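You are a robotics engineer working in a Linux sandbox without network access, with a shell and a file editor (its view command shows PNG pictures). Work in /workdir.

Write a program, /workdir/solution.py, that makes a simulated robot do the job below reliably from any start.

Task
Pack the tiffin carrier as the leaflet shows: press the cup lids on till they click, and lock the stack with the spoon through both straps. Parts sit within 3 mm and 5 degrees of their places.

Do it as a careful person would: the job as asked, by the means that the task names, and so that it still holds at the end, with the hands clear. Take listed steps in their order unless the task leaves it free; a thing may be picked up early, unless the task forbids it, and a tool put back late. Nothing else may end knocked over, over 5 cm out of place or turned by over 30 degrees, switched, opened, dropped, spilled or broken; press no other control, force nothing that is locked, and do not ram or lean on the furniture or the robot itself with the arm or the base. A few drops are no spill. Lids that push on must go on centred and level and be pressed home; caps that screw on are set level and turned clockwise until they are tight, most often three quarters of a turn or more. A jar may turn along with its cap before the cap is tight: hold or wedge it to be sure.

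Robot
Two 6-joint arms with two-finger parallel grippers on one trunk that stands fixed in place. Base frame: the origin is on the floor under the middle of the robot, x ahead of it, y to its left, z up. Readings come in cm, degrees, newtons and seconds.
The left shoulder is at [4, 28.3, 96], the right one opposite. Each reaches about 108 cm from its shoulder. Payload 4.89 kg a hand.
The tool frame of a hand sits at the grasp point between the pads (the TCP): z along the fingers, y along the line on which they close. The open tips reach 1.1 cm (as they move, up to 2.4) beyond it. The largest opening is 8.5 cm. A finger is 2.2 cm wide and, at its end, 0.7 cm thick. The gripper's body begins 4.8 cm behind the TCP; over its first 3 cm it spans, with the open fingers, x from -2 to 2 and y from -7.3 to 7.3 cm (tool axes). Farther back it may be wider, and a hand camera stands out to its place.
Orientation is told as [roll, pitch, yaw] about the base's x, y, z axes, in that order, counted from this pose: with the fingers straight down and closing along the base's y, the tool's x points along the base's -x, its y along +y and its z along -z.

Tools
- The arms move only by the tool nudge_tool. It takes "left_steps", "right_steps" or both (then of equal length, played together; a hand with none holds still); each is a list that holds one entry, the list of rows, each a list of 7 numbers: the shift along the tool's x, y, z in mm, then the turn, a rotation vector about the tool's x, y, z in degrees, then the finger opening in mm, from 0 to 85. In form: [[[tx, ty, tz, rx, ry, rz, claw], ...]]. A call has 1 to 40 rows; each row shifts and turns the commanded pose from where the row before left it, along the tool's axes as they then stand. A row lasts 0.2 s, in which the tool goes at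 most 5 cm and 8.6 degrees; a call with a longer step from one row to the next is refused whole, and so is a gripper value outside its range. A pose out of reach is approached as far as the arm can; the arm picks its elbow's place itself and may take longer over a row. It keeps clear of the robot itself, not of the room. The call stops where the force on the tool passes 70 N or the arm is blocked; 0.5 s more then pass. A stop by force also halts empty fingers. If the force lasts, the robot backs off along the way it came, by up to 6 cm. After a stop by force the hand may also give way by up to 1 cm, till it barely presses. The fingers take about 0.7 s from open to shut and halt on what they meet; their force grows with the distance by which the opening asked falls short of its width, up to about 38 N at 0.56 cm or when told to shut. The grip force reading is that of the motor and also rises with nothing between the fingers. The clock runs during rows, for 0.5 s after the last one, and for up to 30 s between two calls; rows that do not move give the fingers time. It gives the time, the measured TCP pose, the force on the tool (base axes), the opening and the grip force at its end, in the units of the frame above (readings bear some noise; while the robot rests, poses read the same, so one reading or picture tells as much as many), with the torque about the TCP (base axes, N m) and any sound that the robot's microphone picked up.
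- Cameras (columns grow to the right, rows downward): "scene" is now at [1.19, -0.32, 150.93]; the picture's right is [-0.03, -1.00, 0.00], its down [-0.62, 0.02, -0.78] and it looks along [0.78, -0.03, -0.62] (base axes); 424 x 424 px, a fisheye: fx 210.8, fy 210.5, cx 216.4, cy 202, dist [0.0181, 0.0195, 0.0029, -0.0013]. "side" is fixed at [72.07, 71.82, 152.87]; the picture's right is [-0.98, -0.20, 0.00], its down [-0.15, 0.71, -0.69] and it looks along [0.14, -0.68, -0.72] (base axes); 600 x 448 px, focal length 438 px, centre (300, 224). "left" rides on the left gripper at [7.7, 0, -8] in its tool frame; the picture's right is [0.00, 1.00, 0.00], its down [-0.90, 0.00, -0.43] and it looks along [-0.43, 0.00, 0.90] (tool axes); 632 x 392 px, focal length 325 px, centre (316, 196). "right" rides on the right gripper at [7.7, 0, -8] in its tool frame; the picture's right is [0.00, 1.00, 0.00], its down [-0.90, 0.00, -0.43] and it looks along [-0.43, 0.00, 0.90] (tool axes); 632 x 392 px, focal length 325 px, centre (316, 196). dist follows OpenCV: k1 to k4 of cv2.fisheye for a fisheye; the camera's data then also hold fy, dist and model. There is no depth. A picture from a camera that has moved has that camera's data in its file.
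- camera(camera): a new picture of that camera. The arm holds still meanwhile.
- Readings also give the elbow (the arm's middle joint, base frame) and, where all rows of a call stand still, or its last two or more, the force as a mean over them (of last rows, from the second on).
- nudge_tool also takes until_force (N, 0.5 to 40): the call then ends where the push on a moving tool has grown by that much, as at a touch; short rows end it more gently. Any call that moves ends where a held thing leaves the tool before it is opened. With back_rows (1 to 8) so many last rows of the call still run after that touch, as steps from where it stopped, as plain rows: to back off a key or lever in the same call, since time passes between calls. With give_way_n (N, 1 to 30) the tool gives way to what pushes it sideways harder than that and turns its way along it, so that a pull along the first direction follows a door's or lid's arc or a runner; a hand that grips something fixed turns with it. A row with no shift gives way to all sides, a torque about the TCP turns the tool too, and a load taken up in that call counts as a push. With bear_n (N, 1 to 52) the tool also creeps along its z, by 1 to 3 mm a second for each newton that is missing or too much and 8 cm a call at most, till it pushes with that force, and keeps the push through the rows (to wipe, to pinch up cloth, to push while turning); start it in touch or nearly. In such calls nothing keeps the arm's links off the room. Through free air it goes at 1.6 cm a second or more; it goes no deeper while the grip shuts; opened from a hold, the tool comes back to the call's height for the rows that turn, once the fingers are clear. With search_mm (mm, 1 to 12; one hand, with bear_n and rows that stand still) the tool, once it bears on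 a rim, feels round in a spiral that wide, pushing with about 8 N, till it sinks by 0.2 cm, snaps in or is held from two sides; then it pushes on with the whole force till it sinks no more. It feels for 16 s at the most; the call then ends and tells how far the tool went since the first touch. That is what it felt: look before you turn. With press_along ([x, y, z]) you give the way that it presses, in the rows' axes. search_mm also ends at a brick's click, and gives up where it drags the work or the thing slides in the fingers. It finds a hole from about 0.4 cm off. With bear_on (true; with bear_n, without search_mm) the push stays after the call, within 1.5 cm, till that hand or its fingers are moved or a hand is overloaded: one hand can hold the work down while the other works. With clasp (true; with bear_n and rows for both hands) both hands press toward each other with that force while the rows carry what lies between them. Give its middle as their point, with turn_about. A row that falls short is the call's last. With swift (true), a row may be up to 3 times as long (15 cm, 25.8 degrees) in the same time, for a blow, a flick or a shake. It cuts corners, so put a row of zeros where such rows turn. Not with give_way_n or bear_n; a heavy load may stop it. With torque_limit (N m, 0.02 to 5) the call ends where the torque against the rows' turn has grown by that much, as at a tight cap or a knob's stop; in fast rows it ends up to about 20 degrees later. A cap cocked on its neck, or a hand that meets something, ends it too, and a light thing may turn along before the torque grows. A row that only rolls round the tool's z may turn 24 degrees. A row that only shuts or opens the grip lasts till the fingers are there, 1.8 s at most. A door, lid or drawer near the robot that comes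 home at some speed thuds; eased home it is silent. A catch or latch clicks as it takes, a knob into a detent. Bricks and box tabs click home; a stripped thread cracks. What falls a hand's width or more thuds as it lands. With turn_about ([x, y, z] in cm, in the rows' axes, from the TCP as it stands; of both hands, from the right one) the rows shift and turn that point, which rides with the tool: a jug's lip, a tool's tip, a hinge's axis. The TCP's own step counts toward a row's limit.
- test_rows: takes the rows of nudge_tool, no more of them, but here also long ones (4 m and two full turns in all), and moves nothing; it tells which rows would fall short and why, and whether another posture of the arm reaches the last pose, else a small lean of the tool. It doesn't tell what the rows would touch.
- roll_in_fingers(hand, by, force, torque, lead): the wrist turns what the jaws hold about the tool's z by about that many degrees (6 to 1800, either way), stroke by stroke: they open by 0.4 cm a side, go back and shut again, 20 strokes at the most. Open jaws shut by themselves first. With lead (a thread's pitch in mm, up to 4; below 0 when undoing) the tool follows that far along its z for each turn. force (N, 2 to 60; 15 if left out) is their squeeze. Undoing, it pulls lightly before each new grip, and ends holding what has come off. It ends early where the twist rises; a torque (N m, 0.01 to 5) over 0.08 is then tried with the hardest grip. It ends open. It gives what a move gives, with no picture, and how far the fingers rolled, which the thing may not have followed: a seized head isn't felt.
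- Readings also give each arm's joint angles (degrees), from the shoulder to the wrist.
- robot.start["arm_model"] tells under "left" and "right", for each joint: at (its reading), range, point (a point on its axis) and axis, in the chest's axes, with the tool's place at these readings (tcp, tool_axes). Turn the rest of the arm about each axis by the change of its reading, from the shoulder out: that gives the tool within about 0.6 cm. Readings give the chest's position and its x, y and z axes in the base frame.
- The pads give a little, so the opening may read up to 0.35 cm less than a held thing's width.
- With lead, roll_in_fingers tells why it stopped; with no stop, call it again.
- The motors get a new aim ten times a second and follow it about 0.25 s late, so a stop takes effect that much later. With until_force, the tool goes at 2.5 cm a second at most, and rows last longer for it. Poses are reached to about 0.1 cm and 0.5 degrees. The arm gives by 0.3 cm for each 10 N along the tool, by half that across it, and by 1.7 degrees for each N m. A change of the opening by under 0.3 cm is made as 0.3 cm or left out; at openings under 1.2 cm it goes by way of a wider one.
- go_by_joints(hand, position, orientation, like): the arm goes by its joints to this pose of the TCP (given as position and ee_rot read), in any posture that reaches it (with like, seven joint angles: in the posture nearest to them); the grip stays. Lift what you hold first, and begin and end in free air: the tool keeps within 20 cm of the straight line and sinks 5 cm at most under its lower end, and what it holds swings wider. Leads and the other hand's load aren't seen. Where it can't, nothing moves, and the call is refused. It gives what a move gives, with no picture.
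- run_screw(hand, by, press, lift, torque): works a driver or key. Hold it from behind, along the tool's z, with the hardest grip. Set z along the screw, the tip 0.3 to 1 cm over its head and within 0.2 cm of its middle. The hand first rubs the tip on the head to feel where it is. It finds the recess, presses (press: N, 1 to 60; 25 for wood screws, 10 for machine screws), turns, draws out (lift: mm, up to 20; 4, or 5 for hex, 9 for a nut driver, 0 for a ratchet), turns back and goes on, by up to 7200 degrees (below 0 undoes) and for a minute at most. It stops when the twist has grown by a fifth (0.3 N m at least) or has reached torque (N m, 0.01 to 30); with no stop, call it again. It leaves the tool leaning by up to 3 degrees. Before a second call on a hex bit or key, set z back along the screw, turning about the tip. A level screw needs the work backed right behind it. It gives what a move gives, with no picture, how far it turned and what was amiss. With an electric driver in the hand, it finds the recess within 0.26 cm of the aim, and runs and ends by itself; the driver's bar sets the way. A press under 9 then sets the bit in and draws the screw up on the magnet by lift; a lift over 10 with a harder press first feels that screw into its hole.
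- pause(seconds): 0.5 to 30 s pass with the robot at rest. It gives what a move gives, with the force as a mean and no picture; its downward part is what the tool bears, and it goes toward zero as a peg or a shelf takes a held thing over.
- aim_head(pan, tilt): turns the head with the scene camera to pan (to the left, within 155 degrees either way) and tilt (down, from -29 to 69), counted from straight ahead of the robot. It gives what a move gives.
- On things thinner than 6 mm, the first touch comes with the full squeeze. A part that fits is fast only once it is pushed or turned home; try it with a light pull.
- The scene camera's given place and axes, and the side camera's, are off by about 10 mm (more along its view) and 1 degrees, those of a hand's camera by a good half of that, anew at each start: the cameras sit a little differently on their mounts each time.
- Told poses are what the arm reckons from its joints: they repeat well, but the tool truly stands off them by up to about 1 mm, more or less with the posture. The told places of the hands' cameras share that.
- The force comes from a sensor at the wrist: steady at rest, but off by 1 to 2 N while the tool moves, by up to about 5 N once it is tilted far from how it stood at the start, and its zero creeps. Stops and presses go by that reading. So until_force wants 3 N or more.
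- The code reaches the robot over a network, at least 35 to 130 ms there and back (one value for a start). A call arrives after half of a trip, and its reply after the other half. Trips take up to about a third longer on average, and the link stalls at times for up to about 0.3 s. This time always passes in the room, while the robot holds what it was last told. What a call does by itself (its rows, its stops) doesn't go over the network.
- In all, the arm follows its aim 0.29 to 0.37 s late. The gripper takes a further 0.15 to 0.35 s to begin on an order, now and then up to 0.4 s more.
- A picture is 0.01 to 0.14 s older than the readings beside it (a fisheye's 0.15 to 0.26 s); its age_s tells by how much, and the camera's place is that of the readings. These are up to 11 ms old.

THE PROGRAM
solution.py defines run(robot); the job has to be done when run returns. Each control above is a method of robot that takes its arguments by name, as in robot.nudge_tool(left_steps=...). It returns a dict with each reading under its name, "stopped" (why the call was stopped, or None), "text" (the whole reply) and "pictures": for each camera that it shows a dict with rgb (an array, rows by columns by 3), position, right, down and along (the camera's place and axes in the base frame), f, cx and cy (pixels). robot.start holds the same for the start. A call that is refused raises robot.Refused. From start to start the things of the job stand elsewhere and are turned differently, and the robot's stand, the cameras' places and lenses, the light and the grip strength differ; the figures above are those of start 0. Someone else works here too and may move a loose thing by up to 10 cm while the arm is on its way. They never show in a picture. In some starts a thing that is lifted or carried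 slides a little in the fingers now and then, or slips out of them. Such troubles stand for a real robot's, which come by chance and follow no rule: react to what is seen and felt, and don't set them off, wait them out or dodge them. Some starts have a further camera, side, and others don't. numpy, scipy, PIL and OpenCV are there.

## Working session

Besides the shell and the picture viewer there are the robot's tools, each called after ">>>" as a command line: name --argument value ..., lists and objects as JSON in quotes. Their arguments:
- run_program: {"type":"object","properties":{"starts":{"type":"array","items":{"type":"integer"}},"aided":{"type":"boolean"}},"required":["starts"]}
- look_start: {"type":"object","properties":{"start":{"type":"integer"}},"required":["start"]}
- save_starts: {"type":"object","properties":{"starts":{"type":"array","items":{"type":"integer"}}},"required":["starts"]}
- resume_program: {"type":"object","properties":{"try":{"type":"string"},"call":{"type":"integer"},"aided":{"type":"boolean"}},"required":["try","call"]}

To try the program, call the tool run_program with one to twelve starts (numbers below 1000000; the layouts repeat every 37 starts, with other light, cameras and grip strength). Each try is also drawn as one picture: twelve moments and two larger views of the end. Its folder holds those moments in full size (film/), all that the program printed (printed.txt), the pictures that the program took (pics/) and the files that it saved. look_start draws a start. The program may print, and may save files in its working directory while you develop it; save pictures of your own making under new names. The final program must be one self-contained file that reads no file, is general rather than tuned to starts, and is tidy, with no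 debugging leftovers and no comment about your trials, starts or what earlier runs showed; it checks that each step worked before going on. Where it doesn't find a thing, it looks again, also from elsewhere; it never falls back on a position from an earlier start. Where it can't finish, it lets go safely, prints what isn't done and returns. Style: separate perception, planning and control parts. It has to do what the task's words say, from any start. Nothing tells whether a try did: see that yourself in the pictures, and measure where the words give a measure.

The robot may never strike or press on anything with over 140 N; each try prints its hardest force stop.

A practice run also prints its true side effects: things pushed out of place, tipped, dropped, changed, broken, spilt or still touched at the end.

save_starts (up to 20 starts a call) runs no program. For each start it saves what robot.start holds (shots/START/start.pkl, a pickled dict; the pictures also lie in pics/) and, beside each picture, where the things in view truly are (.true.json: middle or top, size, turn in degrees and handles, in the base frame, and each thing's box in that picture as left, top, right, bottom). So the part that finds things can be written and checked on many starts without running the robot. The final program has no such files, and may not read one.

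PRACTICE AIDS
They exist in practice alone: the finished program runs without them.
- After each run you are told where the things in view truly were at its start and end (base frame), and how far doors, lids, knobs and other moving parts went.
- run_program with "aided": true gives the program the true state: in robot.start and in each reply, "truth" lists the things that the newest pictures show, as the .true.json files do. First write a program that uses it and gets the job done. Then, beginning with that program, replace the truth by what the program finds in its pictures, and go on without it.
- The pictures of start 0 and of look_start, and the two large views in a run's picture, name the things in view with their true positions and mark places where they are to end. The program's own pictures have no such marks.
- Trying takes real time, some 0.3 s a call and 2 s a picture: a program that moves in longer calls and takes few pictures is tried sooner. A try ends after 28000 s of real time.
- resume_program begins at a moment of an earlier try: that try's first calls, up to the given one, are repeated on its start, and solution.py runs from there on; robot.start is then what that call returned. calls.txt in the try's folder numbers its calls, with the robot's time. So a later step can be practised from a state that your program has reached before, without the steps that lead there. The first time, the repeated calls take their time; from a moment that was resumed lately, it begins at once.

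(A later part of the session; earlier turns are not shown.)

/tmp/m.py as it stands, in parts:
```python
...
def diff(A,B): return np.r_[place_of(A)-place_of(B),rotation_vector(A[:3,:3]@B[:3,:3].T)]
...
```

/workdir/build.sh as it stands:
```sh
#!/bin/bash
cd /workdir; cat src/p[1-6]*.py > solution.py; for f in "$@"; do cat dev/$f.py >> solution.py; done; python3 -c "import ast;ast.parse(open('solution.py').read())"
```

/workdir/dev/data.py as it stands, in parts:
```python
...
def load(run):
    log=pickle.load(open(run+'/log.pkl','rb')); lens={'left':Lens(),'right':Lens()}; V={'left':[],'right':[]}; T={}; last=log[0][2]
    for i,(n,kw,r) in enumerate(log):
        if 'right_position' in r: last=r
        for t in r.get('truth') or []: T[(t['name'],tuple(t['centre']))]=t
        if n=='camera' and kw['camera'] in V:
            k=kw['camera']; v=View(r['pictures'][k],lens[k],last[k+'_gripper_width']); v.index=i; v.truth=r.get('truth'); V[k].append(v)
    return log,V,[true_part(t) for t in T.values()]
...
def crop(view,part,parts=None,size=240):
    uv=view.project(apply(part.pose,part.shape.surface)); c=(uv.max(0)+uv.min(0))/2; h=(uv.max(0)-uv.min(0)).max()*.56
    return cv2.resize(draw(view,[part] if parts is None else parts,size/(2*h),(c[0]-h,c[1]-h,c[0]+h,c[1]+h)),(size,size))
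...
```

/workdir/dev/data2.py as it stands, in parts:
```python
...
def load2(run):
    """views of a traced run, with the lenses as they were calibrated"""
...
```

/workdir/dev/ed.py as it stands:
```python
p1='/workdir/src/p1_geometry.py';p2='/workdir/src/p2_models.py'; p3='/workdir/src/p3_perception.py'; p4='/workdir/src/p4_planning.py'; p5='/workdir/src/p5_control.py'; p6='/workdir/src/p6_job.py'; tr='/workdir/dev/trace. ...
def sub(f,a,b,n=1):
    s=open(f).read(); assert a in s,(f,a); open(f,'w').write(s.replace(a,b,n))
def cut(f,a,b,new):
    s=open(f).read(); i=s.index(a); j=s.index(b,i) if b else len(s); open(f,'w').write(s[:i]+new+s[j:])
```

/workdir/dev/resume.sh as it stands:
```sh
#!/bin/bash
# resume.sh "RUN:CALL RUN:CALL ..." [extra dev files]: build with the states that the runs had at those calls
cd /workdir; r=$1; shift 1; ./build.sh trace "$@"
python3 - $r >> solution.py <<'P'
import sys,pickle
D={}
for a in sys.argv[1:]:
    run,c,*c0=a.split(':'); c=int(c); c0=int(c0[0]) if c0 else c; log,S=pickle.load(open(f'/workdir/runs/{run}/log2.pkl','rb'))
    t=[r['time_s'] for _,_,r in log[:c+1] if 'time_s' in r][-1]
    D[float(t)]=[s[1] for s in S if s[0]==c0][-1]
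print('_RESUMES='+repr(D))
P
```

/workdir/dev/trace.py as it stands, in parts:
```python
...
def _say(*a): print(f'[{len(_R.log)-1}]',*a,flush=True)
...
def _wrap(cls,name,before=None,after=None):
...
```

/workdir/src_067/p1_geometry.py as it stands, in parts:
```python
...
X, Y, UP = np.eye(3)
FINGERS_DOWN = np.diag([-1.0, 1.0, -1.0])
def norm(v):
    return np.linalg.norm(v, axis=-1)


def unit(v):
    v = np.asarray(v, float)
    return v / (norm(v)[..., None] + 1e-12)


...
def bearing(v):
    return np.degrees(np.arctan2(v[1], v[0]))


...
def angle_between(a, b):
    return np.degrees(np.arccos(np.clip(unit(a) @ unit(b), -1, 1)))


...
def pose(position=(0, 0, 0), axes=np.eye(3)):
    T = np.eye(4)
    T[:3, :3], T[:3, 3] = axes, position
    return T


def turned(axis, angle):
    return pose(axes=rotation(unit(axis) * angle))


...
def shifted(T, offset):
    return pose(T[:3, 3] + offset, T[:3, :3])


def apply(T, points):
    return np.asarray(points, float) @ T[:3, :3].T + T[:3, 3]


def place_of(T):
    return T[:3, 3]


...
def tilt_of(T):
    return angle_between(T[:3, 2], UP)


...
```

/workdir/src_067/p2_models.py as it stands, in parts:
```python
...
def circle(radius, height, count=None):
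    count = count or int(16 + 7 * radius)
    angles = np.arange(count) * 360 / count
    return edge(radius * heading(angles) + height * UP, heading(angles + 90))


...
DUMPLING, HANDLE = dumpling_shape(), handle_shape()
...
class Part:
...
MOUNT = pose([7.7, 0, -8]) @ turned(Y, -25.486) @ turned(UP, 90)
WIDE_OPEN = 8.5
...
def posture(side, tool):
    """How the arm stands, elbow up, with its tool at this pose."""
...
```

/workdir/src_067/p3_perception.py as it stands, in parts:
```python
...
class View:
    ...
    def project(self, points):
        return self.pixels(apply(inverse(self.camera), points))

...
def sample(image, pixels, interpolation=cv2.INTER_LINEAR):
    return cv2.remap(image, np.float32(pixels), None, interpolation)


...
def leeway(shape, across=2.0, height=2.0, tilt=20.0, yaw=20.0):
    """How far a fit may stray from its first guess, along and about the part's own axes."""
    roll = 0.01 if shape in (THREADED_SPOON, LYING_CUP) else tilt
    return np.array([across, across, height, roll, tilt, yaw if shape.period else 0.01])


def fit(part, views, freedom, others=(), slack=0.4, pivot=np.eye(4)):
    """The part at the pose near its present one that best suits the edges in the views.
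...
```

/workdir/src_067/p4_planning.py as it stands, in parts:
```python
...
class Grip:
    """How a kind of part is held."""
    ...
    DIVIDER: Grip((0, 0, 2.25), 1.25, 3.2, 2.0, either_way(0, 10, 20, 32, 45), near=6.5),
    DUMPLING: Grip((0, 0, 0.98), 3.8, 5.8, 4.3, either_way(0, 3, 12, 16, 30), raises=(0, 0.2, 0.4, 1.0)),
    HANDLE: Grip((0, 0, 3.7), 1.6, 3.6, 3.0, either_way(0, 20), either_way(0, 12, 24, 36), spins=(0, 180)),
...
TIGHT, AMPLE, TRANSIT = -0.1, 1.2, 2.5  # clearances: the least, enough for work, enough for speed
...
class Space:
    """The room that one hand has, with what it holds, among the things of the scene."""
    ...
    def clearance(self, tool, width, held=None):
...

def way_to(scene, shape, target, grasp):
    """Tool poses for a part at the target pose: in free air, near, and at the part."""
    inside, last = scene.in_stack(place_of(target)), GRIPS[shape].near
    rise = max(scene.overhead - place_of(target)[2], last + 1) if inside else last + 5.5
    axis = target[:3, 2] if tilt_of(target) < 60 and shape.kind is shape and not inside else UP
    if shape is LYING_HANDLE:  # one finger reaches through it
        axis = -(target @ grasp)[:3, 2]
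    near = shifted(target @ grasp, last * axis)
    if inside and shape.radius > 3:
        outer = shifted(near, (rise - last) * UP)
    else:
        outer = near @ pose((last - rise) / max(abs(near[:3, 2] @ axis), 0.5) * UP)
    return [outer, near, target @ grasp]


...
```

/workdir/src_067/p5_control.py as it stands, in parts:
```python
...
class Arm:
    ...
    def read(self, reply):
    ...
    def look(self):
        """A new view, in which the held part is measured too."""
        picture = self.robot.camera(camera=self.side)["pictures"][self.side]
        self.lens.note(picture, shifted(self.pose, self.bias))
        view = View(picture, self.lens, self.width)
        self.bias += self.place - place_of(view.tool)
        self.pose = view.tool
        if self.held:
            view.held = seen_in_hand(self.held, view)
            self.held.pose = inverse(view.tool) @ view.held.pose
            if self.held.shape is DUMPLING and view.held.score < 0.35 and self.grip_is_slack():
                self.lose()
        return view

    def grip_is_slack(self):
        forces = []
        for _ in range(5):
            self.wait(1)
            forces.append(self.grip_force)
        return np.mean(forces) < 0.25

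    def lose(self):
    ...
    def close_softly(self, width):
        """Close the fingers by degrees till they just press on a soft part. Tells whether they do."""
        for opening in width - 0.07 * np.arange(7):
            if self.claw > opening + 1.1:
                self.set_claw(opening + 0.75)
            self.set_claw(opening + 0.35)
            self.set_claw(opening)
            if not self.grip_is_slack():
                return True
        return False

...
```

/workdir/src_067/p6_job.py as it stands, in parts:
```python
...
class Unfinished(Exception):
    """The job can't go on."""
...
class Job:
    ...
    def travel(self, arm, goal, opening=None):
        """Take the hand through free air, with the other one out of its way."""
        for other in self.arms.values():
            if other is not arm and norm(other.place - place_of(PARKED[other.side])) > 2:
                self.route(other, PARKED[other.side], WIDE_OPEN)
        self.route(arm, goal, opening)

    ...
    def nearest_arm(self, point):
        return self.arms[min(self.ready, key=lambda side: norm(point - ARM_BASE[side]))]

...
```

View /workdir/pics/m1.png

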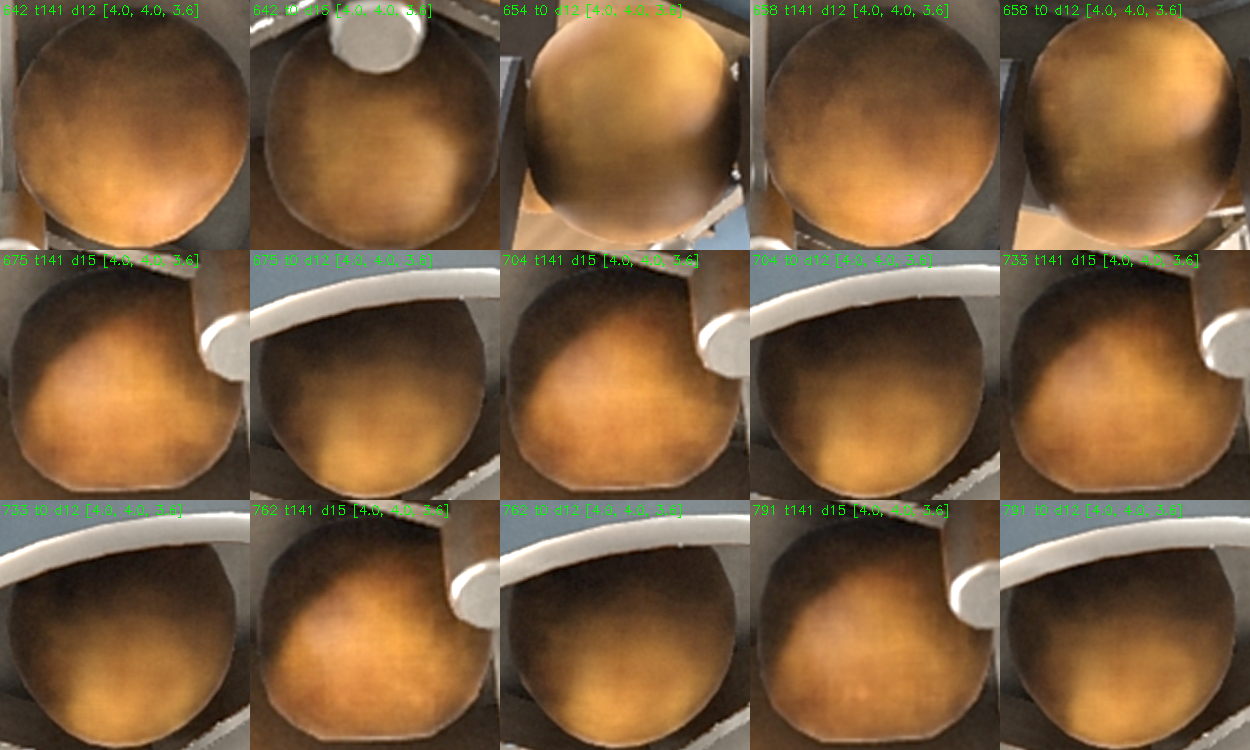

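```bash
cd /workdir && cat > /tmp/e.py <<'E'
exec(open('/workdir/dev/ed.py').read())
sub(p5,"return np.mean(forces) < 0.25\n","return np.mean(forces) < least\n")
sub(p5,"def grip_is_slack(self):","def grip_is_slack(self, least):")
sub(p5,"view.held.score < 0.35 and self.grip_is_slack():","view.held.score < 0.35 and self.grip_is_slack(0.2):")
sub(p5,"            if not self.grip_is_slack():","            if not self.grip_is_slack(0.5):")
sub(p4,"Grip((0, 0, 0.98), 3.8, 5.8","Grip((0, 0, 0.98), 3.7, 5.8")
sub(p4,"def way_to(",'''def plan_close_view(space, target, side):
    """A tool pose from which the camera sees the target closely and aslant, from this side of it; or None."""
    for lean, distance in itertools.product((20, 10, 0), (16, 20, 24)):
        hand = turned(UP, side) @ turned(Y, -lean) @ pose(axes=FINGERS_DOWN)
        tool = shifted(hand, target - apply(hand @ MOUNT, distance * UP))
        if posture(space.side, tool).strain < -0.5 and space.clearance(tool, WIDE_OPEN) >= TRANSIT:
            return tool
    return None


def way_to(''')
E
python3 /tmp/e.py
cat > dev/peek.py <<'E'
def _peek(j,r,m):
    for p in [p for p in j.scene.loose if p.shape is DUMPLING]:
        arm=j.nearest_arm(p.place); sp=Space(j.scene,arm.side)
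        tools=[t for s in range(0,360,45) if (t:=plan_close_view(sp,p.middle,s)) is not None]
        tools.sort(key=lambda t:posture(arm.side,t).roll)
        _say('PEEK',p.place,len(tools))
        for t in tools:
            with contextlib.suppress(NoWay):
                j.travel(arm,t,WIDE_OPEN); arm.look(); _say('  view',round(180-tilt_of(t)),round(float(norm(apply(t@MOUNT,np.zeros(3))-p.middle))))
    raise Unfinished('dev stop')
_wrap(Job,'take_stock',after=_peek)
E
for r in 137 138 140 144; do echo $r; grep -n "PICK dumpling\|Setback\|follow 2 True dumpling" runs/067_start$r/out.txt | cut -c1-90 | head -12; done
python3 - <<'E'
import glob,pickle
seen={}
for run in sorted(glob.glob('/workdir/runs/0[456]*_start*')):
    s=int(run.split('start')[-1])%37
    if s in seen: continue
    try: log,S=pickle.load(open(run+'/log2.pkl','rb'))
    except Exception: continue
    if log[0][2].get('time_s',1)>0: continue
    T={tuple(t['centre']):t['tilt'] for n,kw,r in log[:40] for t in r.get('truth') or [] if t['name']=='fried dumpling'}
    seen[s]=list(T.values())
print(len(seen),{s:v for s,v in seen.items() if max(v)>2})
E
```

```text
137
119:[366] PICK dumpling [ 78.07 -33.71  75.6 ] right slant 12 merit 0.35 t=744 sim=878
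120:[371]    follow 2 True dumpling s0.54 tilt 0.0/0 err [-0.08  0.03 -0.  ] raw s0.54 z 7
131:[402] PICK dumpling [ 84.86 -23.69  75.6 ] right slant 12 merit 0.40 t=799 sim=950
132:[407]    follow 2 True dumpling s0.59 tilt 0.0/0 err [-0.05  0.05  0.  ] raw s0.63 z 7
144:[437] PICK dumpling [89.05 -7.9  74.  ] right slant 3 merit 0.27 t=843 sim=1022
145:[442]    follow 2 True dumpling s0.59 tilt 0.0/104 err [-0.   -0.03 -0.1 ] raw s0.66 z
138
119:[367] PICK dumpling [ 85.13 -31.09  75.6 ] right slant 12 merit 0.35 t=731 sim=891
120:[372]    follow 2 True dumpling s0.61 tilt 0.0/0 err [ 0.12 -0.17  0.  ] raw s0.63 z 7
121:Setback: the dumpling slipped out of the fingers.
129:[418] PICK dumpling [ 85.12 -24.23  75.6 ] right slant 12 merit 0.34 t=780 sim=970
130:[423]    follow 2 True dumpling s0.56 tilt 0.0/0 err [ 0.13 -0.25  0.  ] raw s0.60 z 7
140:[454] PICK dumpling [ 85.13 -17.43  75.6 ] right slant 12 merit 0.40 t=831 sim=1045
141:[459]    follow 2 True dumpling s0.62 tilt 0.0/0 err [ 0.1 -0.2  0. ] raw s0.66 z 75.6
152:[489] PICK dumpling [ 86.07 -29.76  75.88] right slant 3 merit 0.30 t=874 sim=1117
153:[494]    follow 2 True dumpling s0.56 tilt 0.0/38 err [ 0.23 -0.11 -0.2 ] raw s0.59 z 
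140
119:[368] PICK dumpling [ 86.03 -29.65  75.6 ] right slant 12 merit 0.29 t=729 sim=885
120:[373]    follow 2 True dumpling s0.52 tilt 0.0/0 err [ 0.16 -0.02  0.  ] raw s0.54 z 7
130:[404] PICK dumpling [ 86.04 -16.    75.6 ] right slant 12 merit 0.40 t=775 sim=958
131:[409]    follow 2 True dumpling s0.59 tilt 0.0/0 err [0.15 0.01 0.  ] raw s0.66 z 75.7
142:[439] PICK dumpling [ 96.82 -39.44  75.6 ] right slant 12 merit -0.05 t=827 sim=1030
143:[444]    follow 2 True dumpling s0.71 tilt 0.0/0 err [ 0.07 -0.05  0.  ] raw s0.72 z 7
144:Setback: the dumpling slipped out of the fingers.
154:[495] PICK dumpling [72.16  0.42 80.6 ] left slant 0 merit 0.09 t=899 sim=1130
155:[502]    follow 2 True dumpling s0.62 tilt 0.0/104 err [0.07 0.06 0.05] raw s0.60 z 80
144
119:[363] PICK dumpling [ 70.79 -40.37  75.6 ] right slant 12 merit 0.36 t=754 sim=899
120:[368]    follow 2 True dumpling s0.59 tilt 0.0/0 err [0.06 0.03 0.  ] raw s0.61 z 75.6
130:[399] PICK dumpling [ 80.6 -49.5  74. ] right slant 12 merit 0.40 t=802 sim=973
131:[404]    follow 2 True dumpling s0.66 tilt 0.0/141 err [ 0.1  -0.01 -0.1 ] raw s0.68 z
132:Setback: the dumpling slipped out of the fingers.
141:[455] PICK dumpling [ 80.57 -49.33  74.22] right slant 12 merit 0.40 t=864 sim=1076
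142:[460]    follow 2 True dumpling s0.67 tilt 0.0/141 err [ 0.12  0.02 -0.1 ] raw s0.69 z
143:Setback: the dumpling slipped out of the fingers.
152:[511] PICK dumpling [ 80.59 -49.26  74.21] right slant 12 merit 0.40 t=922 sim=1178
153:[516]    follow 2 True dumpling s0.67 tilt 0.0/141 err [ 0.14 -0.01 -0.1 ] raw s0.68 z
157:Setback: the dumpling slipped out of the fingers.
166:[580] PICK dumpling [76.18  2.99 80.65] right slant 12 merit -0.17 t=998 sim=1307
37 {22: [141, 0, 0], 26: [104, 0, 0], 33: [141, 0, 0]}
```

```bash
cd /workdir && dev/resume.sh "067_start137:366 067_start144:363 067_start138:418" peek && echo ok
```

```text
ok
```

>>> resume_program --try "067_start137" --call 366 --aided true

```text
start 137: the program ran to its end; ended at 973 s after 60 calls; force stops 0; side effects: none; picture: runs/068_start137/film.png
truly, at the start (base frame, cm): tiffin frame middle [85.3, 2.0, 83.2], turned 97.0 degrees; deep tiffin tin middle [74.6, 22.1, 78.6], turned -142.0 degrees; tiffin cover middle [70.0, 42.9, 76.6], turned 53.0 degrees; flatbread tin middle [95.3, 47.4, 77.3], turned 135.0 degrees; relish cup middle [70.0, -17.8, 77.1], turned 73.0 degrees; tiffin divider middle [91.8, -45.3, 77.4], turned 158.0 degrees; fried dumpling middle [89.0, -7.9, 75.9], turned -62.0 degrees; relish cup middle [69.9, -24.3, 77.1], turned 87.0 degrees; deep tiffin tin middle [91.8, 24.0, 78.6], turned 87.0 degrees; fried dumpling middle [84.9, -23.7, 77.4], turned 127.0 degrees; tiffin handle middle [91.5, -22.8, 79.1], turned -93.0 degrees; relish cup middle [72.0, -42.4, 77.1], turned -162.0 degrees; fried dumpling middle [78.1, -33.7, 77.4], turned 60.0 degrees; locking spoon middle [97.1, -26.6, 76.7], turned -93.0 degrees; relish cup lid middle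 [78.0, -17.0, 76.7], turned 87.0 degrees; relish cup lid middle [77.6, -24.8, 76.7], turned 87.0 degrees
truly, at the end (base frame, cm): tiffin frame middle [74.7, 1.5, 83.2], turned 89.0 degrees; deep tiffin tin middle [74.7, 1.5, 77.4], turned 152.0 degrees; tiffin cover middle [70.0, 42.9, 76.6], turned 53.0 degrees; flatbread tin middle [95.3, 47.4, 77.3], turned 135.0 degrees; relish cup middle [77.8, 1.5, 76.4], turned 26.0 degrees; tiffin divider middle [76.1, 1.5, 82.2], turned -90.0 degrees; fried dumpling middle [89.0, -7.9, 75.9], turned -62.0 degrees; relish cup middle [73.2, 4.3, 76.4], turned 23.0 degrees; deep tiffin tin middle [74.6, 1.5, 82.9], turned 91.0 degrees; fried dumpling middle [84.9, -23.7, 77.4], turned 127.0 degrees; tiffin handle middle [91.5, -22.8, 79.1], turned -93.0 degrees; relish cup middle [73.1, -1.1, 76.4], turned -81.0 degrees; fried dumpling middle [78.1, -33.7, 77.4], turned 60.0 degrees; locking spoon middle [97.1, -26.6, 76.7], turned -93.0 degrees; relish cup lid middle [73.1, -1.1, 78.6], turned 147.0 degrees; relish cup lid middle [73.2, 4.3, 78.6], turned 1.0 degrees
Stopped: dev stop. Not done: divider, dumpling 1, dumpling 2, dumpling 3, flatbread tin, cover, handle, spoon
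```

>>> resume_program --try "067_start144" --call 363 --aided true

```text
start 144: the program ran to its end; ended at 986 s after 55 calls; force stops 0; side effects: none; picture: runs/069_start144/film.png
truly, at the start (base frame, cm): tiffin frame middle [81.9, 3.5, 83.2], turned 103.0 degrees; deep tiffin tin middle [76.1, 24.4, 78.6], turned 86.0 degrees; tiffin cover middle [71.0, 41.0, 76.6], turned 132.0 degrees; flatbread tin middle [90.6, 40.2, 77.4], turned -34.0 degrees; relish cup middle [71.0, -16.5, 77.1], turned 90.0 degrees; tiffin divider middle [89.7, -36.3, 77.4], turned 0.0 degrees; fried dumpling middle [80.5, -49.4, 75.9], turned -115.0 degrees; relish cup middle [86.4, -22.7, 77.1], turned 15.0 degrees; deep tiffin tin middle [91.2, 21.5, 78.6], turned 88.0 degrees; fried dumpling middle [70.7, -40.4, 77.4], turned -158.0 degrees; tiffin handle middle [92.5, -21.5, 79.1], turned -90.0 degrees; relish cup middle [71.0, -32.1, 77.1], turned 90.0 degrees; fried dumpling middle [85.9, -29.6, 77.4], turned 170.0 degrees; locking spoon middle [98.3, -24.9, 76.7], turned -90.0 degrees; relish cup lid middle [78.7, -16.5, 76.7], turned 90.0 degrees; relish cup lid middle [78.7, -24.3, 76.7], turned 90.0 degrees
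truly, at the end (base frame, cm): tiffin frame middle [75.2, 0.4, 83.2], turned 91.0 degrees; deep tiffin tin middle [75.2, 0.4, 77.4], turned 18.0 degrees; tiffin cover middle [71.0, 41.0, 76.6], turned 132.0 degrees; flatbread tin middle [90.6, 40.2, 77.4], turned -34.0 degrees; relish cup middle [78.2, 0.4, 76.4], turned 79.0 degrees; tiffin divider middle [74.5, 1.5, 82.2], turned 31.0 degrees; fried dumpling middle [80.5, -49.4, 75.9], turned -115.0 degrees; relish cup middle [73.5, 3.1, 76.4], turned 79.0 degrees; deep tiffin tin middle [75.2, 0.4, 82.9], turned 90.0 degrees; fried dumpling middle [70.7, -40.4, 77.4], turned -158.0 degrees; tiffin handle middle [92.5, -21.5, 79.1], turned -90.0 degrees; relish cup middle [73.6, -2.4, 76.4], turned 164.0 degrees; fried dumpling middle [85.9, -29.6, 77.4], turned 170.0 degrees; locking spoon middle [98.3, -24.9, 76.7], turned -90.0 degrees; relish cup lid middle [73.5, 3.1, 78.6], turned 2.0 degrees; relish cup lid middle [78.2, 0.4, 78.6], turned 88.0 degrees
Stopped: dev stop. Not done: divider, dumpling 1, dumpling 2, dumpling 3, flatbread tin, cover, handle, spoon
```

>>> resume_program --try "067_start138" --call 418 --aided true

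```text
start 138: the program ran to its end; ended at 1072 s after 64 calls; force stops 0; side effects: none; picture: runs/070_start138/film.png
truly, at the start (base frame, cm): tiffin frame middle [80.0, -2.9, 83.2], turned -8.0 degrees; deep tiffin tin middle [73.9, 18.6, 78.6], turned 54.0 degrees; tiffin cover middle [71.0, 46.5, 76.5], turned 110.0 degrees; flatbread tin middle [92.5, 41.8, 77.4], turned -175.0 degrees; relish cup middle [70.1, -17.8, 77.1], turned 90.0 degrees; tiffin divider middle [88.8, -37.6, 77.4], turned 0.0 degrees; fried dumpling middle [85.0, -17.2, 77.4], turned 90.0 degrees; relish cup middle [70.1, -25.6, 77.1], turned 90.0 degrees; deep tiffin tin middle [92.5, 25.6, 78.6], turned 97.0 degrees; fried dumpling middle [85.0, -24.0, 77.4], turned 130.0 degrees; tiffin handle middle [91.6, -22.7, 79.1], turned -90.0 degrees; relish cup middle [71.6, -33.8, 77.1], turned -79.0 degrees; fried dumpling middle [85.0, -30.8, 77.4], turned 170.0 degrees; locking spoon middle [97.4, -26.2, 76.7], turned -90.0 degrees; relish cup lid middle [77.8, -17.7, 76.7], turned 90.0 degrees; relish cup lid middle [77.8, -25.5, 76.7], turned 90.0 degrees
truly, at the end (base frame, cm): tiffin frame middle [74.6, 0.3, 83.2], turned 90.0 degrees; deep tiffin tin middle [74.5, 0.3, 77.4], turned -13.0 degrees; tiffin cover middle [71.0, 46.5, 76.5], turned 110.0 degrees; flatbread tin middle [92.5, 41.8, 77.4], turned -175.0 degrees; relish cup middle [77.7, 0.3, 76.4], turned 64.0 degrees; tiffin divider middle [73.9, 1.4, 82.2], turned 31.0 degrees; fried dumpling middle [85.0, -17.2, 77.4], turned 90.0 degrees; relish cup middle [72.9, 2.9, 76.4], turned 24.0 degrees; deep tiffin tin middle [74.5, 0.3, 82.9], turned 101.0 degrees; fried dumpling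 middle [85.0, -24.0, 77.4], turned 130.0 degrees; tiffin handle middle [91.6, -22.7, 79.1], turned -90.0 degrees; relish cup middle [73.0, -2.2, 76.4], turned -5.0 degrees; fried dumpling middle [85.9, -29.6, 77.6], turned 143.0 degrees; locking spoon middle [97.4, -26.2, 76.7], turned -90.0 degrees; relish cup lid middle [73.0, -2.2, 78.6], turned 4.0 degrees; relish cup lid middle [72.9, 2.9, 78.6], turned 165.0 degrees
Stopped: dev stop. Not done: divider, dumpling 1, dumpling 2, dumpling 3, flatbread tin, cover, handle, spoon
```

```bash
cd /workdir && cat > dev/peekdata.py <<'E'
exec(open('/workdir/dev/data2.py').read())
def peeks(run):
    log,S,idx,view=load2('/workdir/runs/'+run); out=[]; txt=open('/workdir/runs/'+run+'/out.txt').read().split('\n')
    for l in txt:
        m=re.match(r'\[(\d+)\] PEEK \[(.*)\]',l)
        if m: out.append([np.array(m[2].split(),float),[]])
        m=re.match(r'\[(\d+)\] +view',l)
        if m: out[-1][1].append(view(int(m[1])))
    res=[]
    for place,V in out:
        t=min((p for p in V[0].truth if p.shape is DUMPLING),key=lambda p:norm(p.place-place)); res.append((place,V,t))
    return res
E
cat > /tmp/v.py <<'E'
exec(open('/workdir/dev/peekdata.py').read())
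rows=[]
for run in ('068_start137','069_start144','070_start138'):
    got=False
    for place,V,t in peeks(run):
        if t.tilt<2 and (got or run[:3]=='070'): continue
        got|=t.tilt<2
        ims=[]
        for v in V:
            im=crop(v,t,[],200); e=place_of(v.camera)-t.centre; cv2.putText(im,f"t{t.tilt} d{norm(e):.0f} a{angle_between(e,UP):.0f} b{bearing(e):.0f}",(2,14),0,.42,(0,255,0)); ims.append(im)
        while len(ims)<8: ims.append(ims[0]*0)
        rows.append(np.hstack(ims))
cv2.imwrite('/workdir/pics/m1.png',np.vstack(rows))
E
OMP_NUM_THREADS=1 python3 /tmp/v.py
```

```text
(no output)
```

View /workdir/pics/m1.png

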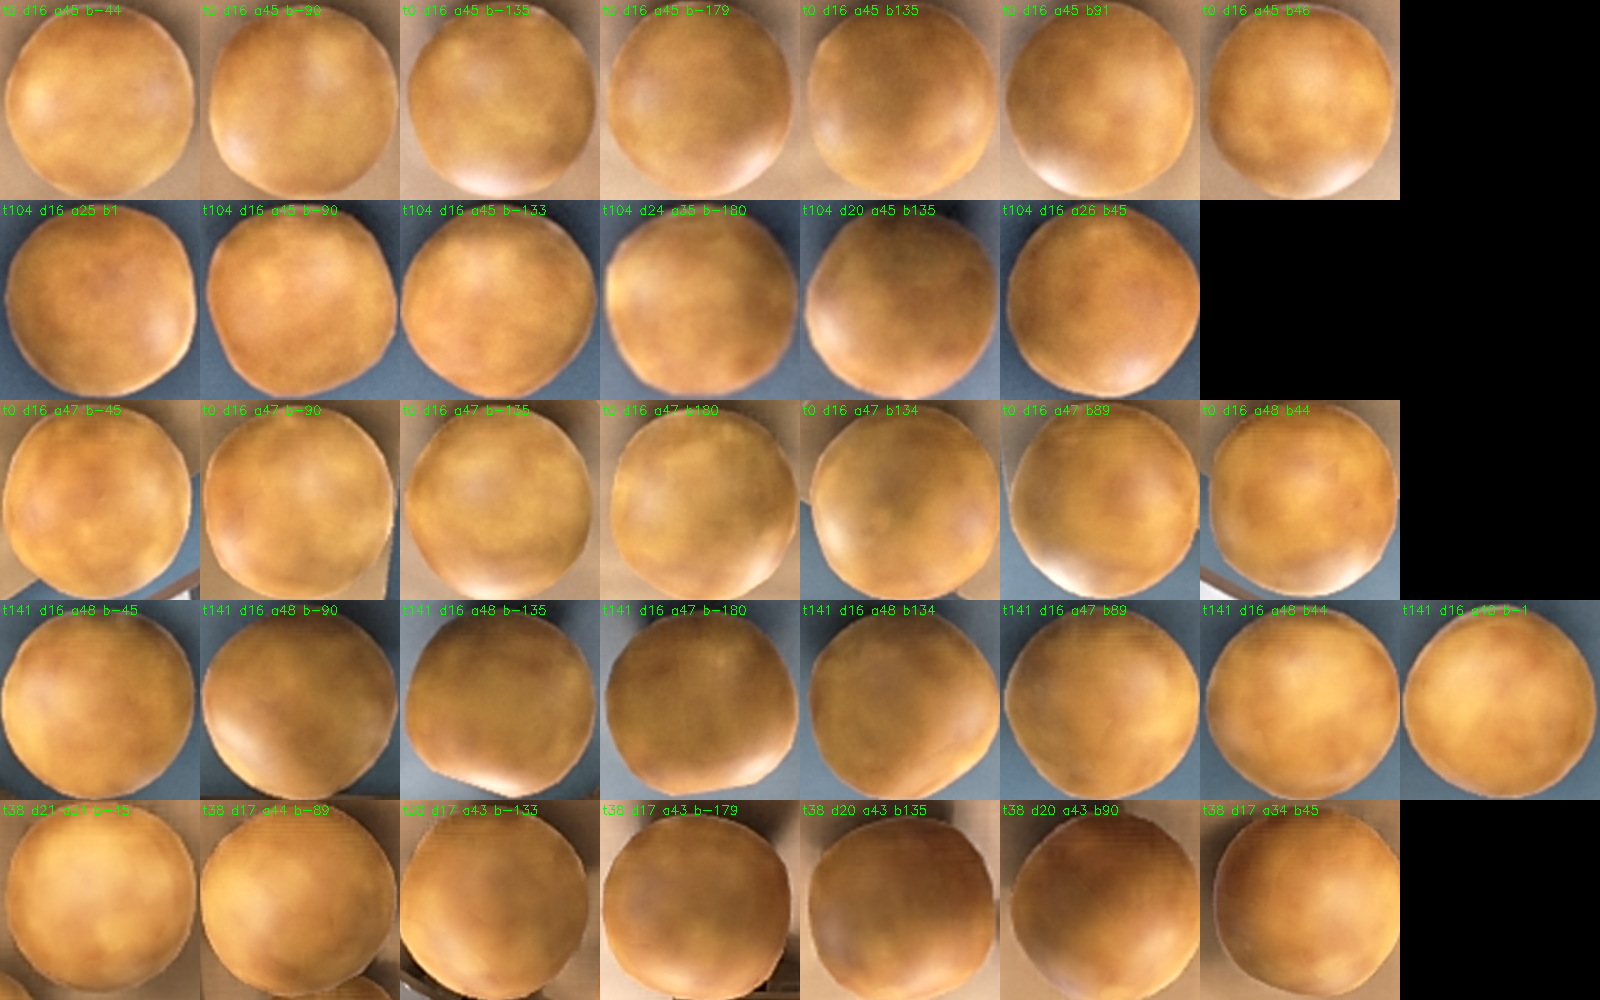

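```bash
cd /workdir && cat > dev/t_prof.py <<'E'
exec(open('/workdir/dev/peekdata.py').read())
from scipy.optimize import least_squares
A=np.radians(np.arange(0,360,4.)); R=np.arange(1.45,2.35,.01)
def polar(v,c):
    eye=place_of(v.camera); s=unit(eye-c); a=unit(np.cross(s,UP)); b=np.cross(s,a); U=np.cos(A)[:,None]*a+np.sin(A)[:,None]*b
    px=v.project(c+R[None,:,None]*U[:,None]); n=unit(px[:,-1]-px[:,0]); T=sample(v.gradient,px); nx,ny=n[:,:1],n[:,1:]
    e=np.sqrt(np.maximum(nx*nx*T[...,0]+2*nx*ny*T[...,1]+ny*ny*T[...,2],0)); return e,U,s,norm(eye-c)
def contour(e):
    e=np.log1p(e); e3=np.vstack([e]*3); n=len(R); pen=-.012*(np.arange(n)[:,None]-np.arange(n))**2; best=e3[0]; back=[]
    for row in e3[1:]:
        t=best[None]+pen; back.append(t.argmax(1)); best=t.max(1)+row
    k=best.argmax(); path=[k]
    for b in back[::-1]: k=b[k]; path.append(k)
    return R[np.array(path[::-1])[len(e):2*len(e)]]
D=[]
for run in ('068_start137','069_start144','070_start138'):
    for place,V,t in peeks(run):
        p=fit(Part(DUMPLING,pose(t.centre-1.8*UP)),V,leeway(DUMPLING,tilt=.01),slack=.3); c=p.place+1.8*UP; obs=[]
        for v in V:
            e,U,s,d=polar(v,c); rho=contour(e); h=(rho[None]*np.cos(A[:,None]-A[None])).max(1); al=np.arctan(h/d)
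            obs.append((U*np.cos(al)[:,None]+s*np.sin(al)[:,None],d*np.sin(al)))
        D.append((t.tilt,obs,c-t.centre)); print(run,t.tilt,c-t.centre,p.score)
pickle.dump(D,open('/tmp/prof.pkl','wb'))
E
OMP_NUM_THREADS=1 python3 dev/t_prof.py; cat > /tmp/p2.py <<'E'
import pickle,numpy as np,cv2
from scipy.optimize import least_squares
np.set_printoptions(precision=2,suppress=True,linewidth=200)
D=pickle.load(open('/tmp/prof.pkl','rb'))
def H(P,n,ax):
    z=n@ax; return (np.sqrt(1-np.minimum(z*z,1))[:,None]*P[:,0]+z[:,None]*P[:,1]).max(1)
def axis(t,az): t,az=np.radians(t),np.radians(az); return np.array([np.sin(t)*np.cos(az),np.sin(t)*np.sin(az),np.cos(t)])
def res(P,obs,ax,raw=False):
    n=np.vstack([o[0] for o in obs]); h=np.concatenate([o[1] for o in obs]); r=h-H(P,n,ax)
    c=np.linalg.lstsq(n,r,rcond=None)[0]; r=r-n@c
    out=[]
    for o,q in zip(obs,np.split(r,len(obs))):
        u=o[0]-o[0].mean(0); out.append(q-u@np.linalg.lstsq(u,q,rcond=1e-2)[0])
    r=np.concatenate(out)
    return (n@ax,r+H(P,n,ax)) if raw else r
P=np.array([(1,-1.8),(1.8,-1.1),(2,-.1),(1.8,.9),(1.0,1.6),(.3,1.8)])
for it in range(3):
    AZ=[min(range(0,360,3),key=lambda az:np.abs(res(P,o,axis(t,az))).mean()) if t>2 else 0 for t,o,_ in D]
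    s=least_squares(lambda x:np.concatenate([res(x.reshape(-1,2),o,axis(t,az))*(2 if t>2 else 1) for (t,o,_),az in zip(D,AZ)]+[[x[1]+1.8]]),P.ravel(),loss='soft_l1',f_scale=.02); P=s.x.reshape(-1,2)
    print(AZ,P.T,[round(np.abs(res(P,o,axis(t,az))).mean(),3) for (t,o,_),az in zip(D,AZ)])
print(np.degrees(np.arctan2(np.diff(P[:,1]),np.diff(P[:,0]))))
im=np.full((600,1100,3),255,np.uint8)
for (t,o,_),az in zip(D,AZ):
    z,h=res(P,o,axis(t,az),True); col={0:(160,160,160),38:(255,0,0),104:(0,160,0),141:(0,0,255)}[t]
    for a,b in zip(np.degrees(np.arccos(-z)),h): cv2.circle(im,(int(a*6+10),int(600-(b-1.65)*1000)),1,col,-1)
for a in np.arange(0,180,.2):
    cv2.circle(im,(int(a*6+10),int(600-(H(P,axis(180-a,0)[None],np.array([0,0,1.]))[0]-1.65)*1000)),1,(0,0,0),-1)
cv2.imwrite('/workdir/pics/m1.png',im)
E
OMP_NUM_THREADS=1 python3 /tmp/p2.py
```

```text
068_start137 0 [-0.02  0.01 -0.04] 0.6259201127559152
068_start137 0 [-0.05  0.03 -0.02] 0.5535861634475524
068_start137 104 [ 0.02 -0.02 -0.01] 0.7314460820796966
069_start144 0 [0.07 0.03 0.03] 0.6429011518891166
069_start144 0 [0.08 0.03 0.01] 0.6078721213595955
069_start144 141 [0.04 0.01 0.06] 0.7675383652913867
070_start138 0 [ 0.07 -0.24  0.11] 0.6428138625371758
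070_start138 0 [ 0.08 -0.21  0.1 ] 0.5847875498081729
070_start138 38 [ 0.13 -0.1   0.06] 0.6781194013857443
[0, 0, 18, 0, 0, 189, 0, 0, 162] [[ 1.01  1.71  2.    1.89  1.43  0.6 ]
 [-1.8  -1.2  -0.33  0.73  1.43  1.89]] [np.float64(0.025), np.float64(0.023), np.float64(0.029), np.float64(0.023), np.float64(0.033), np.float64(0.023), np.float64(0.023), np.float64(0.022), np.float64(0.03)]
[0, 0, 195, 0, 0, 186, 0, 0, 342] [[ 1.08  1.72  2.    1.88  1.43  0.78]
 [-1.8  -1.22 -0.37  0.7   1.41  1.8 ]] [np.float64(0.024), np.float64(0.022), np.float64(0.022), np.float64(0.022), np.float64(0.033), np.float64(0.023), np.float64(0.022), np.float64(0.021), np.float64(0.021)]
[0, 0, 195, 0, 0, 189, 0, 0, 345] [[ 1.07  1.72  2.    1.88  1.42  0.79]
 [-1.8  -1.22 -0.37  0.7   1.41  1.8 ]] [np.float64(0.024), np.float64(0.022), np.float64(0.022), np.float64(0.022), np.float64(0.033), np.float64(0.023), np.float64(0.022), np.float64(0.021), np.float64(0.021)]
[ 41.96  71.71  96.58 122.63 148.81]
```

View /workdir/pics/m1.png

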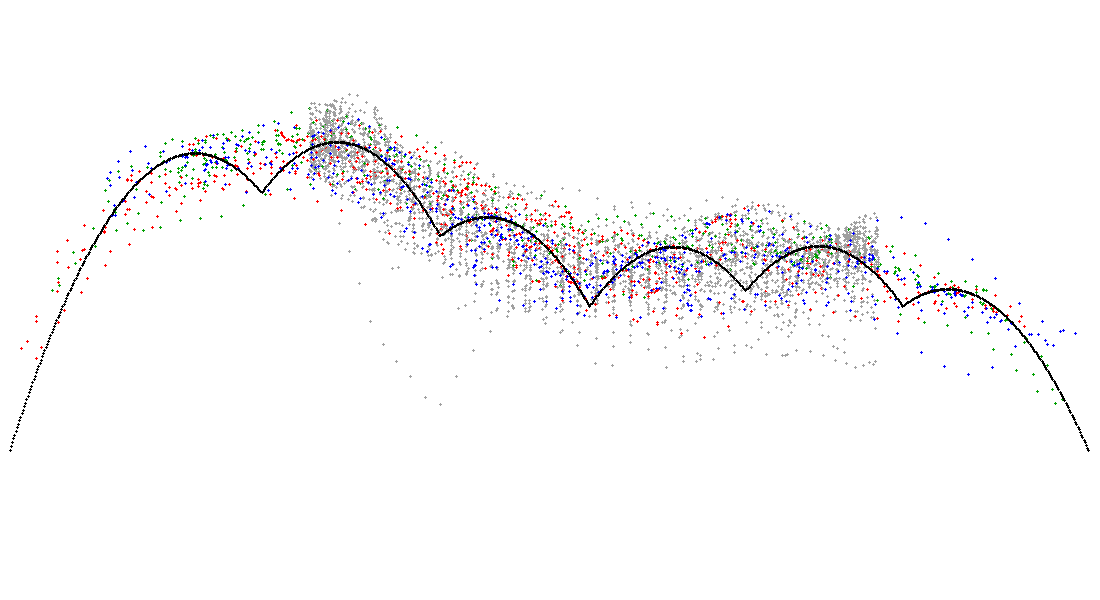

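```bash
cd /workdir && cat > /tmp/p3.py <<'E'
exec(open('/tmp/p2.py').read().split("P=np.array")[0])
ang=np.array([0,8,16,24,32,40,50,60,70,80,90,100,110,120,130,140,150,160,170,180.])
from scipy.interpolate import interp1d
def H(P,n,ax): return np.interp(np.degrees(np.arccos(np.clip(-(n@ax),-1,1))),ang,P)
P0=np.array([(1.07,-1.8),(1.72,-1.22),(2,-.37),(1.88,.7),(1.42,1.41),(.79,1.8)])
P=(np.sin(np.radians(ang))[:,None]*P0[:,0]-np.cos(np.radians(ang))[:,None]*P0[:,1]).max(1)
for it in range(2):
    AZ=[min(range(0,360,3),key=lambda az:np.abs(res(P,o,axis(t,az))).mean()) if t>2 else 0 for t,o,_ in D]
    s=least_squares(lambda x:np.concatenate([res(x,o,axis(t,az))*(2 if t>2 else 1) for (t,o,_),az in zip(D,AZ)]+[[x[0]-x[-1]],.3*np.diff(x,2)]),P,loss='soft_l1',f_scale=.02); P=s.x
print(AZ); print(np.round(P,3).tolist())
for t,o,_ in D:
    line=f't{t:4d} '
    for T in (0,38,72,104,141,180):
        c=[(np.minimum(np.abs(res(P,o,axis(T,az))),.08).mean(),az) for az in (range(0,360,10) if T%180 else [0])]; line+=' %3d: %.4f@%3d |'%(T,*min(c))
    print(line)
E
OMP_NUM_THREADS=1 python3 /tmp/p3.py
```

```text
[0, 0, 192, 0, 0, 192, 0, 0, 342]
[1.9, 1.985, 2.057, 2.082, 2.106, 2.114, 2.116, 2.099, 2.054, 2.026, 1.992, 1.978, 1.976, 1.994, 1.975, 1.988, 1.95, 1.934, 1.891, 1.901]
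t   0    0: 0.0223@  0 |  38: 0.0340@ 70 |  72: 0.0326@220 | 104: 0.0318@150 | 141: 0.0350@130 | 180: 0.0246@  0 |
t   0    0: 0.0196@  0 |  38: 0.0316@280 |  72: 0.0308@250 | 104: 0.0264@ 70 | 141: 0.0327@100 | 180: 0.0219@  0 |
t 104    0: 0.0302@  0 |  38: 0.0267@120 |  72: 0.0240@ 10 | 104: 0.0178@190 | 141: 0.0266@300 | 180: 0.0298@  0 |
t   0    0: 0.0193@  0 |  38: 0.0319@340 |  72: 0.0289@220 | 104: 0.0285@ 50 | 141: 0.0345@160 | 180: 0.0235@  0 |
t   0    0: 0.0281@  0 |  38: 0.0338@310 |  72: 0.0346@320 | 104: 0.0335@ 20 | 141: 0.0359@140 | 180: 0.0297@  0 |
t 141    0: 0.0349@  0 |  38: 0.0246@ 10 |  72: 0.0272@130 | 104: 0.0281@ 50 | 141: 0.0196@190 | 180: 0.0321@  0 |
t   0    0: 0.0196@  0 |  38: 0.0295@  0 |  72: 0.0308@230 | 104: 0.0288@ 70 | 141: 0.0325@170 | 180: 0.0220@  0 |
t   0    0: 0.0191@  0 |  38: 0.0316@ 10 |  72: 0.0315@260 | 104: 0.0285@ 80 | 141: 0.0321@100 | 180: 0.0213@  0 |
t  38    0: 0.0291@  0 |  38: 0.0176@340 |  72: 0.0241@220 | 104: 0.0245@ 40 | 141: 0.0204@160 | 180: 0.0287@  0 |
```

```bash
cd /workdir && sed -n '/^class Shape/,/^def joined/p;/^def resting/,/^def /p;/^def fallen/,/^def /p' src/p2_models.py | head -110; grep -n "FALLEN\b" src/p2_models.py; sed -n '243,262p' src/p2_models.py
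```

```text
class Shape:
    """A kind of part. Its origin lies under its middle, level with its foot."""

    def __init__(self, name, edges, solids, period=0, leans=(), hangs=(), rests=(0, BOARD_THICKNESS),
                 patch=None, food=False, doubts=(), least_score=0.35, kind=None):
        self.name, self.edges, self.solids = name, np.vstack(edges), solids
        self.kind = kind or self  # the upright shape, if this is one that has fallen over
        self.period = period  # turn about z after which it looks the same; 0 if it is round
        self.leans = leans  # tilts at which it rests when it hangs over a board's edge
        self.hangs = hangs  # tilts about its x at which it rests in a tin when it is caught on the rim
        self.rests = rests  # heights over the table at which it may lie level
        self.patch, self.food = patch, food  # a circle on its top, and whether that shows food or steel
        self.doubts = doubts  # moves that hardly change how it looks from afar
        self.least_score = least_score  # that a find must have to be believed
        self.surface = np.vstack([solid.surface() for solid in solids])
        self.height = self.surface[:, 2].max()
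        self.radius = norm(self.surface[:, :2]).max()
        self.size = np.hypot(self.radius, self.height / 2)


def tin_shape(name, height, floor):
    """An open tin with a rounded rim; floor is the radius and height of what is seen inside it."""
    edges = [bead(5.96, height - 0.14, 0.15), circle(*floor), circle(6.08, 0.5),
             outline(0.5 * UP, (height - 0.3) * UP, 6.08)]
    return Shape(name, edges, [Ring(5.8, 6.1, 0.5, height - 0.14), Ring(5.9, 6.02, 0.5, height),
                                Ring(0, 5.8, 0, floor[1])],
                 leans=[15], patch=circle(3, floor[1]), food=floor[1] > 1, least_score=0.45)


def cup_shape():
    edges = [circle(2.35, 3), circle(2.04, 3), circle(2.35, 0), outline(0 * UP, 3 * UP, 2.35)]
    return Shape("cup", edges, [Ring(2.04, 2.35, 0, 3), Ring(0, 2.04, 0, 1.8)], leans=[25, 38],
                 patch=circle(0.8, 1.9), food=True, least_score=0.42)


def lid_shape():
    edges = [circle(2.46, 0.7), circle(0.48, 2.2, 12),
             outline(1.0 * UP, 2.0 * UP, 0.7, 0.3), circle(0.7, 1.95, 12)]
    solids = [Ring(0, 1.9, 0, 0.5), Ring(0, 2.45, 0.5, 0.72), Ring(0, 0.7, 0.72, 1.97),
              Ring(0, 0.5, 1.9, 2.2)]
    return Shape("lid", edges, solids, leans=[25, 38, 51], patch=circle(1.7, 0.75), least_score=0.39)


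def divider_shape():
    edges, solids = [circle(0.6, 3.6, 12), outline(2 * UP, 3.6 * UP, 0.63, 0.4)], [Ring(0, 0.63, 0, 3.6)]
    for angle, y in itertools.product((90, 210, 330), (-0.12, 0.12)):
        side = polyline([(0.7, y, 2), (5.65, y, 2), (5.65, y, 0), (0.7, y, 0)])
        edges.append(moved(turned(UP, angle), side))
    solids += [Box((0, -0.12, 0), (5.65, 0.12, 2), turned(UP, angle)) for angle in (90, 210, 330)]
    return Shape("divider", edges, solids, period=120, leans=[20], hangs=[-50, -40, 40, 50], least_score=0.4)


def dumpling_shape():
    edges = [edge(np.tile(1.8 * UP, (40, 1)), heading(np.arange(40) * 9.0), 2.0)]
    solids = [Ring(0, 0.7, 0, 3.6), Ring(0, 1.5, 0.65, 2.95), Ring(0, 1.85, 1.3, 2.3)]
    return Shape("dumpling", edges, solids, patch=circle(0.7, 3.6), food=True)


def frame_shape():
    edges = [circle(6.27, 0.95), circle(5.82, 0.95), circle(6.25, 0)]
    solids = [Ring(0, 6.25, 0, 0.4), Ring(5.82, 6.25, 0, 0.95)]
    for sign in (-1, 1):
        for x in (6.25 * sign, 6.55 * sign):
            edges.append(polyline([(x, -1, 1), (x, -1, 17.9), (x, -0.55, 18.5), (x, 0.55, 18.5),
                                   (x, 1, 17.9), (x, 1, 1)], 0.7))
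        solids.append(Box((6.4 * sign - 0.15, -1, 0), (6.4 * sign + 0.15, 1, 18.5)))
    return Shape("frame", edges, solids, period=180, rests=[0],
                 doubts=[turned(UP, angle) for angle in range(0, 180, 4)], least_score=0.42)


def handle_shape():
    along_x = pose([0, 0, 4.7]) @ turned(Y, 90)
    edges = [rectangle(-7.4, 7.4, -1.7, 1.7, 0.3), outline((-3, 0, 4.7), (3, 0, 4.7), 0.8),
             *(rectangle(x - 0.22, x + 0.22, -1.15, 1.15, 0.3) for x in (-6.4, 6.4))]
    solids = [Box((-7.4, -1.7, 0), (7.4, 1.7, 0.3)), Ring(0, 0.8, -3, 3, along_x)]
    return Shape("handle", edges, solids, period=180, rests=(0, 1.6, 2.4), least_score=0.5)


def spoon_shape(name, least_score):
    angles = np.linspace(-150, 150, 24)
    rims = [edge(heading(angles) * half_axes + [BOWL, 0, 0.3], heading(angles + 90) * half_axes)
            for half_axes in ([2.2, 1.6, 0], [2.085, 1.485, 0])]
    stem = polyline([(6.4, -0.5, 0.3), (-9.55, -0.5, 0.3), (TIP, -0.15, 0.3), (TIP, 0.15, 0.3),
                     (-9.55, 0.5, 0.3), (6.4, 0.5, 0.3)])
    solids = [Box((TIP, -0.5, 0), (6.4, 0.5, 0.3)), Ring(0, 1.6, 0, 0.3, pose(BOWL * X))]
    return Shape(name, [stem, *rims], solids, period=360, rests=(0.3, 1.9, 2.8), least_score=least_score,
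                 doubts=[level_pose(shift * X, yaw) for shift in steps(-6, 6, 0.5) for yaw in (0, 180)])


def board_shape(depth, width):
    x, y = depth / 2, width / 2
    board = Shape("board", [rectangle(-x, x, -y, y, BOARD_THICKNESS, 1.0)],
                  [Box((-x, -y, 1.5), (x, y, BOARD_THICKNESS))], period=180, rests=[0], least_score=0.25)
    board.surface = np.vstack([rectangle(-x, x, -y, y, z, 0.7)[:, :3] for z in (0, BOARD_THICKNESS)])
    return board


def leaflet_shape():
    """A wall just in front of the leaflet, which leans back from behind the boards."""
    lean = turned(Y, 28)
    leaflet = Shape("leaflet", [np.zeros((0, 7))], [Box((0, -30, 0), (0.3, 30, 33), lean)])
    leaflet.surface = apply(lean, grid([0.0], steps(-30, 30, 1.5), steps(0, 33, 1.5)).reshape(-1, 3))
    return leaflet


def joined(name, base, top, seat, **options):
def resting(shape, T):
    """T, shifted so that the shape stands centred on the origin with its lowest point there."""
    points = apply(T, shape.surface)
    low, high = points.min(0), points.max(0)
260:FALLEN = [LYING_CUP, UPTURNED_CUP, UPTURNED_LID, LYING_HANDLE]
DUMPLING, HANDLE = dumpling_shape(), handle_shape()
SPOON, THREADED_SPOON = spoon_shape("spoon", 0.58), spoon_shape("threaded spoon", 0.45)
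DEEP_TIN = tin_shape("deep tin", 6.0, (5.7, 0.45))
BREAD_TIN = tin_shape("flatbread tin", 3.6, (5.56, 1.1))
COVER = tin_shape("cover", 2.0, (5.7, 0.45))
LID_SEAT = pose(2.55 * UP)
CLOSED_CUP = joined("closed cup", CUP, LID, LID_SEAT)
CUP_EDGES = [circle(2.35, 3), circle(2.04, 3), circle(2.04, 1.8), circle(2.35, 0.2), circle(2.15, 0),
             outline(0.2 * UP, 3 * UP, 2.35)]
LYING_CUP = fallen("lying cup", CUP, 90, CUP_EDGES, period=360)
UPTURNED_CUP = fallen("upturned cup", CUP, 180, CUP_EDGES, leans=[25], patch=circle(0.8, 3.1))
UPTURNED_LID = fallen("upturned lid", LID, 180, [circle(2.46, 0.5), circle(1.8, 0)], leans=[20, 37, 55],
                      patch=circle(1.0, 2.3), least_score=0.53)
HANDLE_EDGES = [*(polyline([(-7.4, -1.7, z), (-7.4, 1.7, z), (7.4, 1.7, z), (7.4, -1.7, z)]) for z in (-0.05, 0.42)),
                *(outline((4.55 * x, 1.32 * y, 0.5), (4.07 * x, 1.16 * y, 4.0), 0.18)
                  for x in (-1, 1) for y in (-1, 1)), outline((-3, 0, 4.7), (3, 0, 4.7), 0.75)]
LYING_HANDLE = fallen("lying handle", HANDLE, 94, HANDLE_EDGES, yaw=90, period=360)
FALLEN = [LYING_CUP, UPTURNED_CUP, UPTURNED_LID, LYING_HANDLE]
BOARDS, LEAFLET = (board_shape(32.4, 30), board_shape(30, 30)), leaflet_shape()
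```

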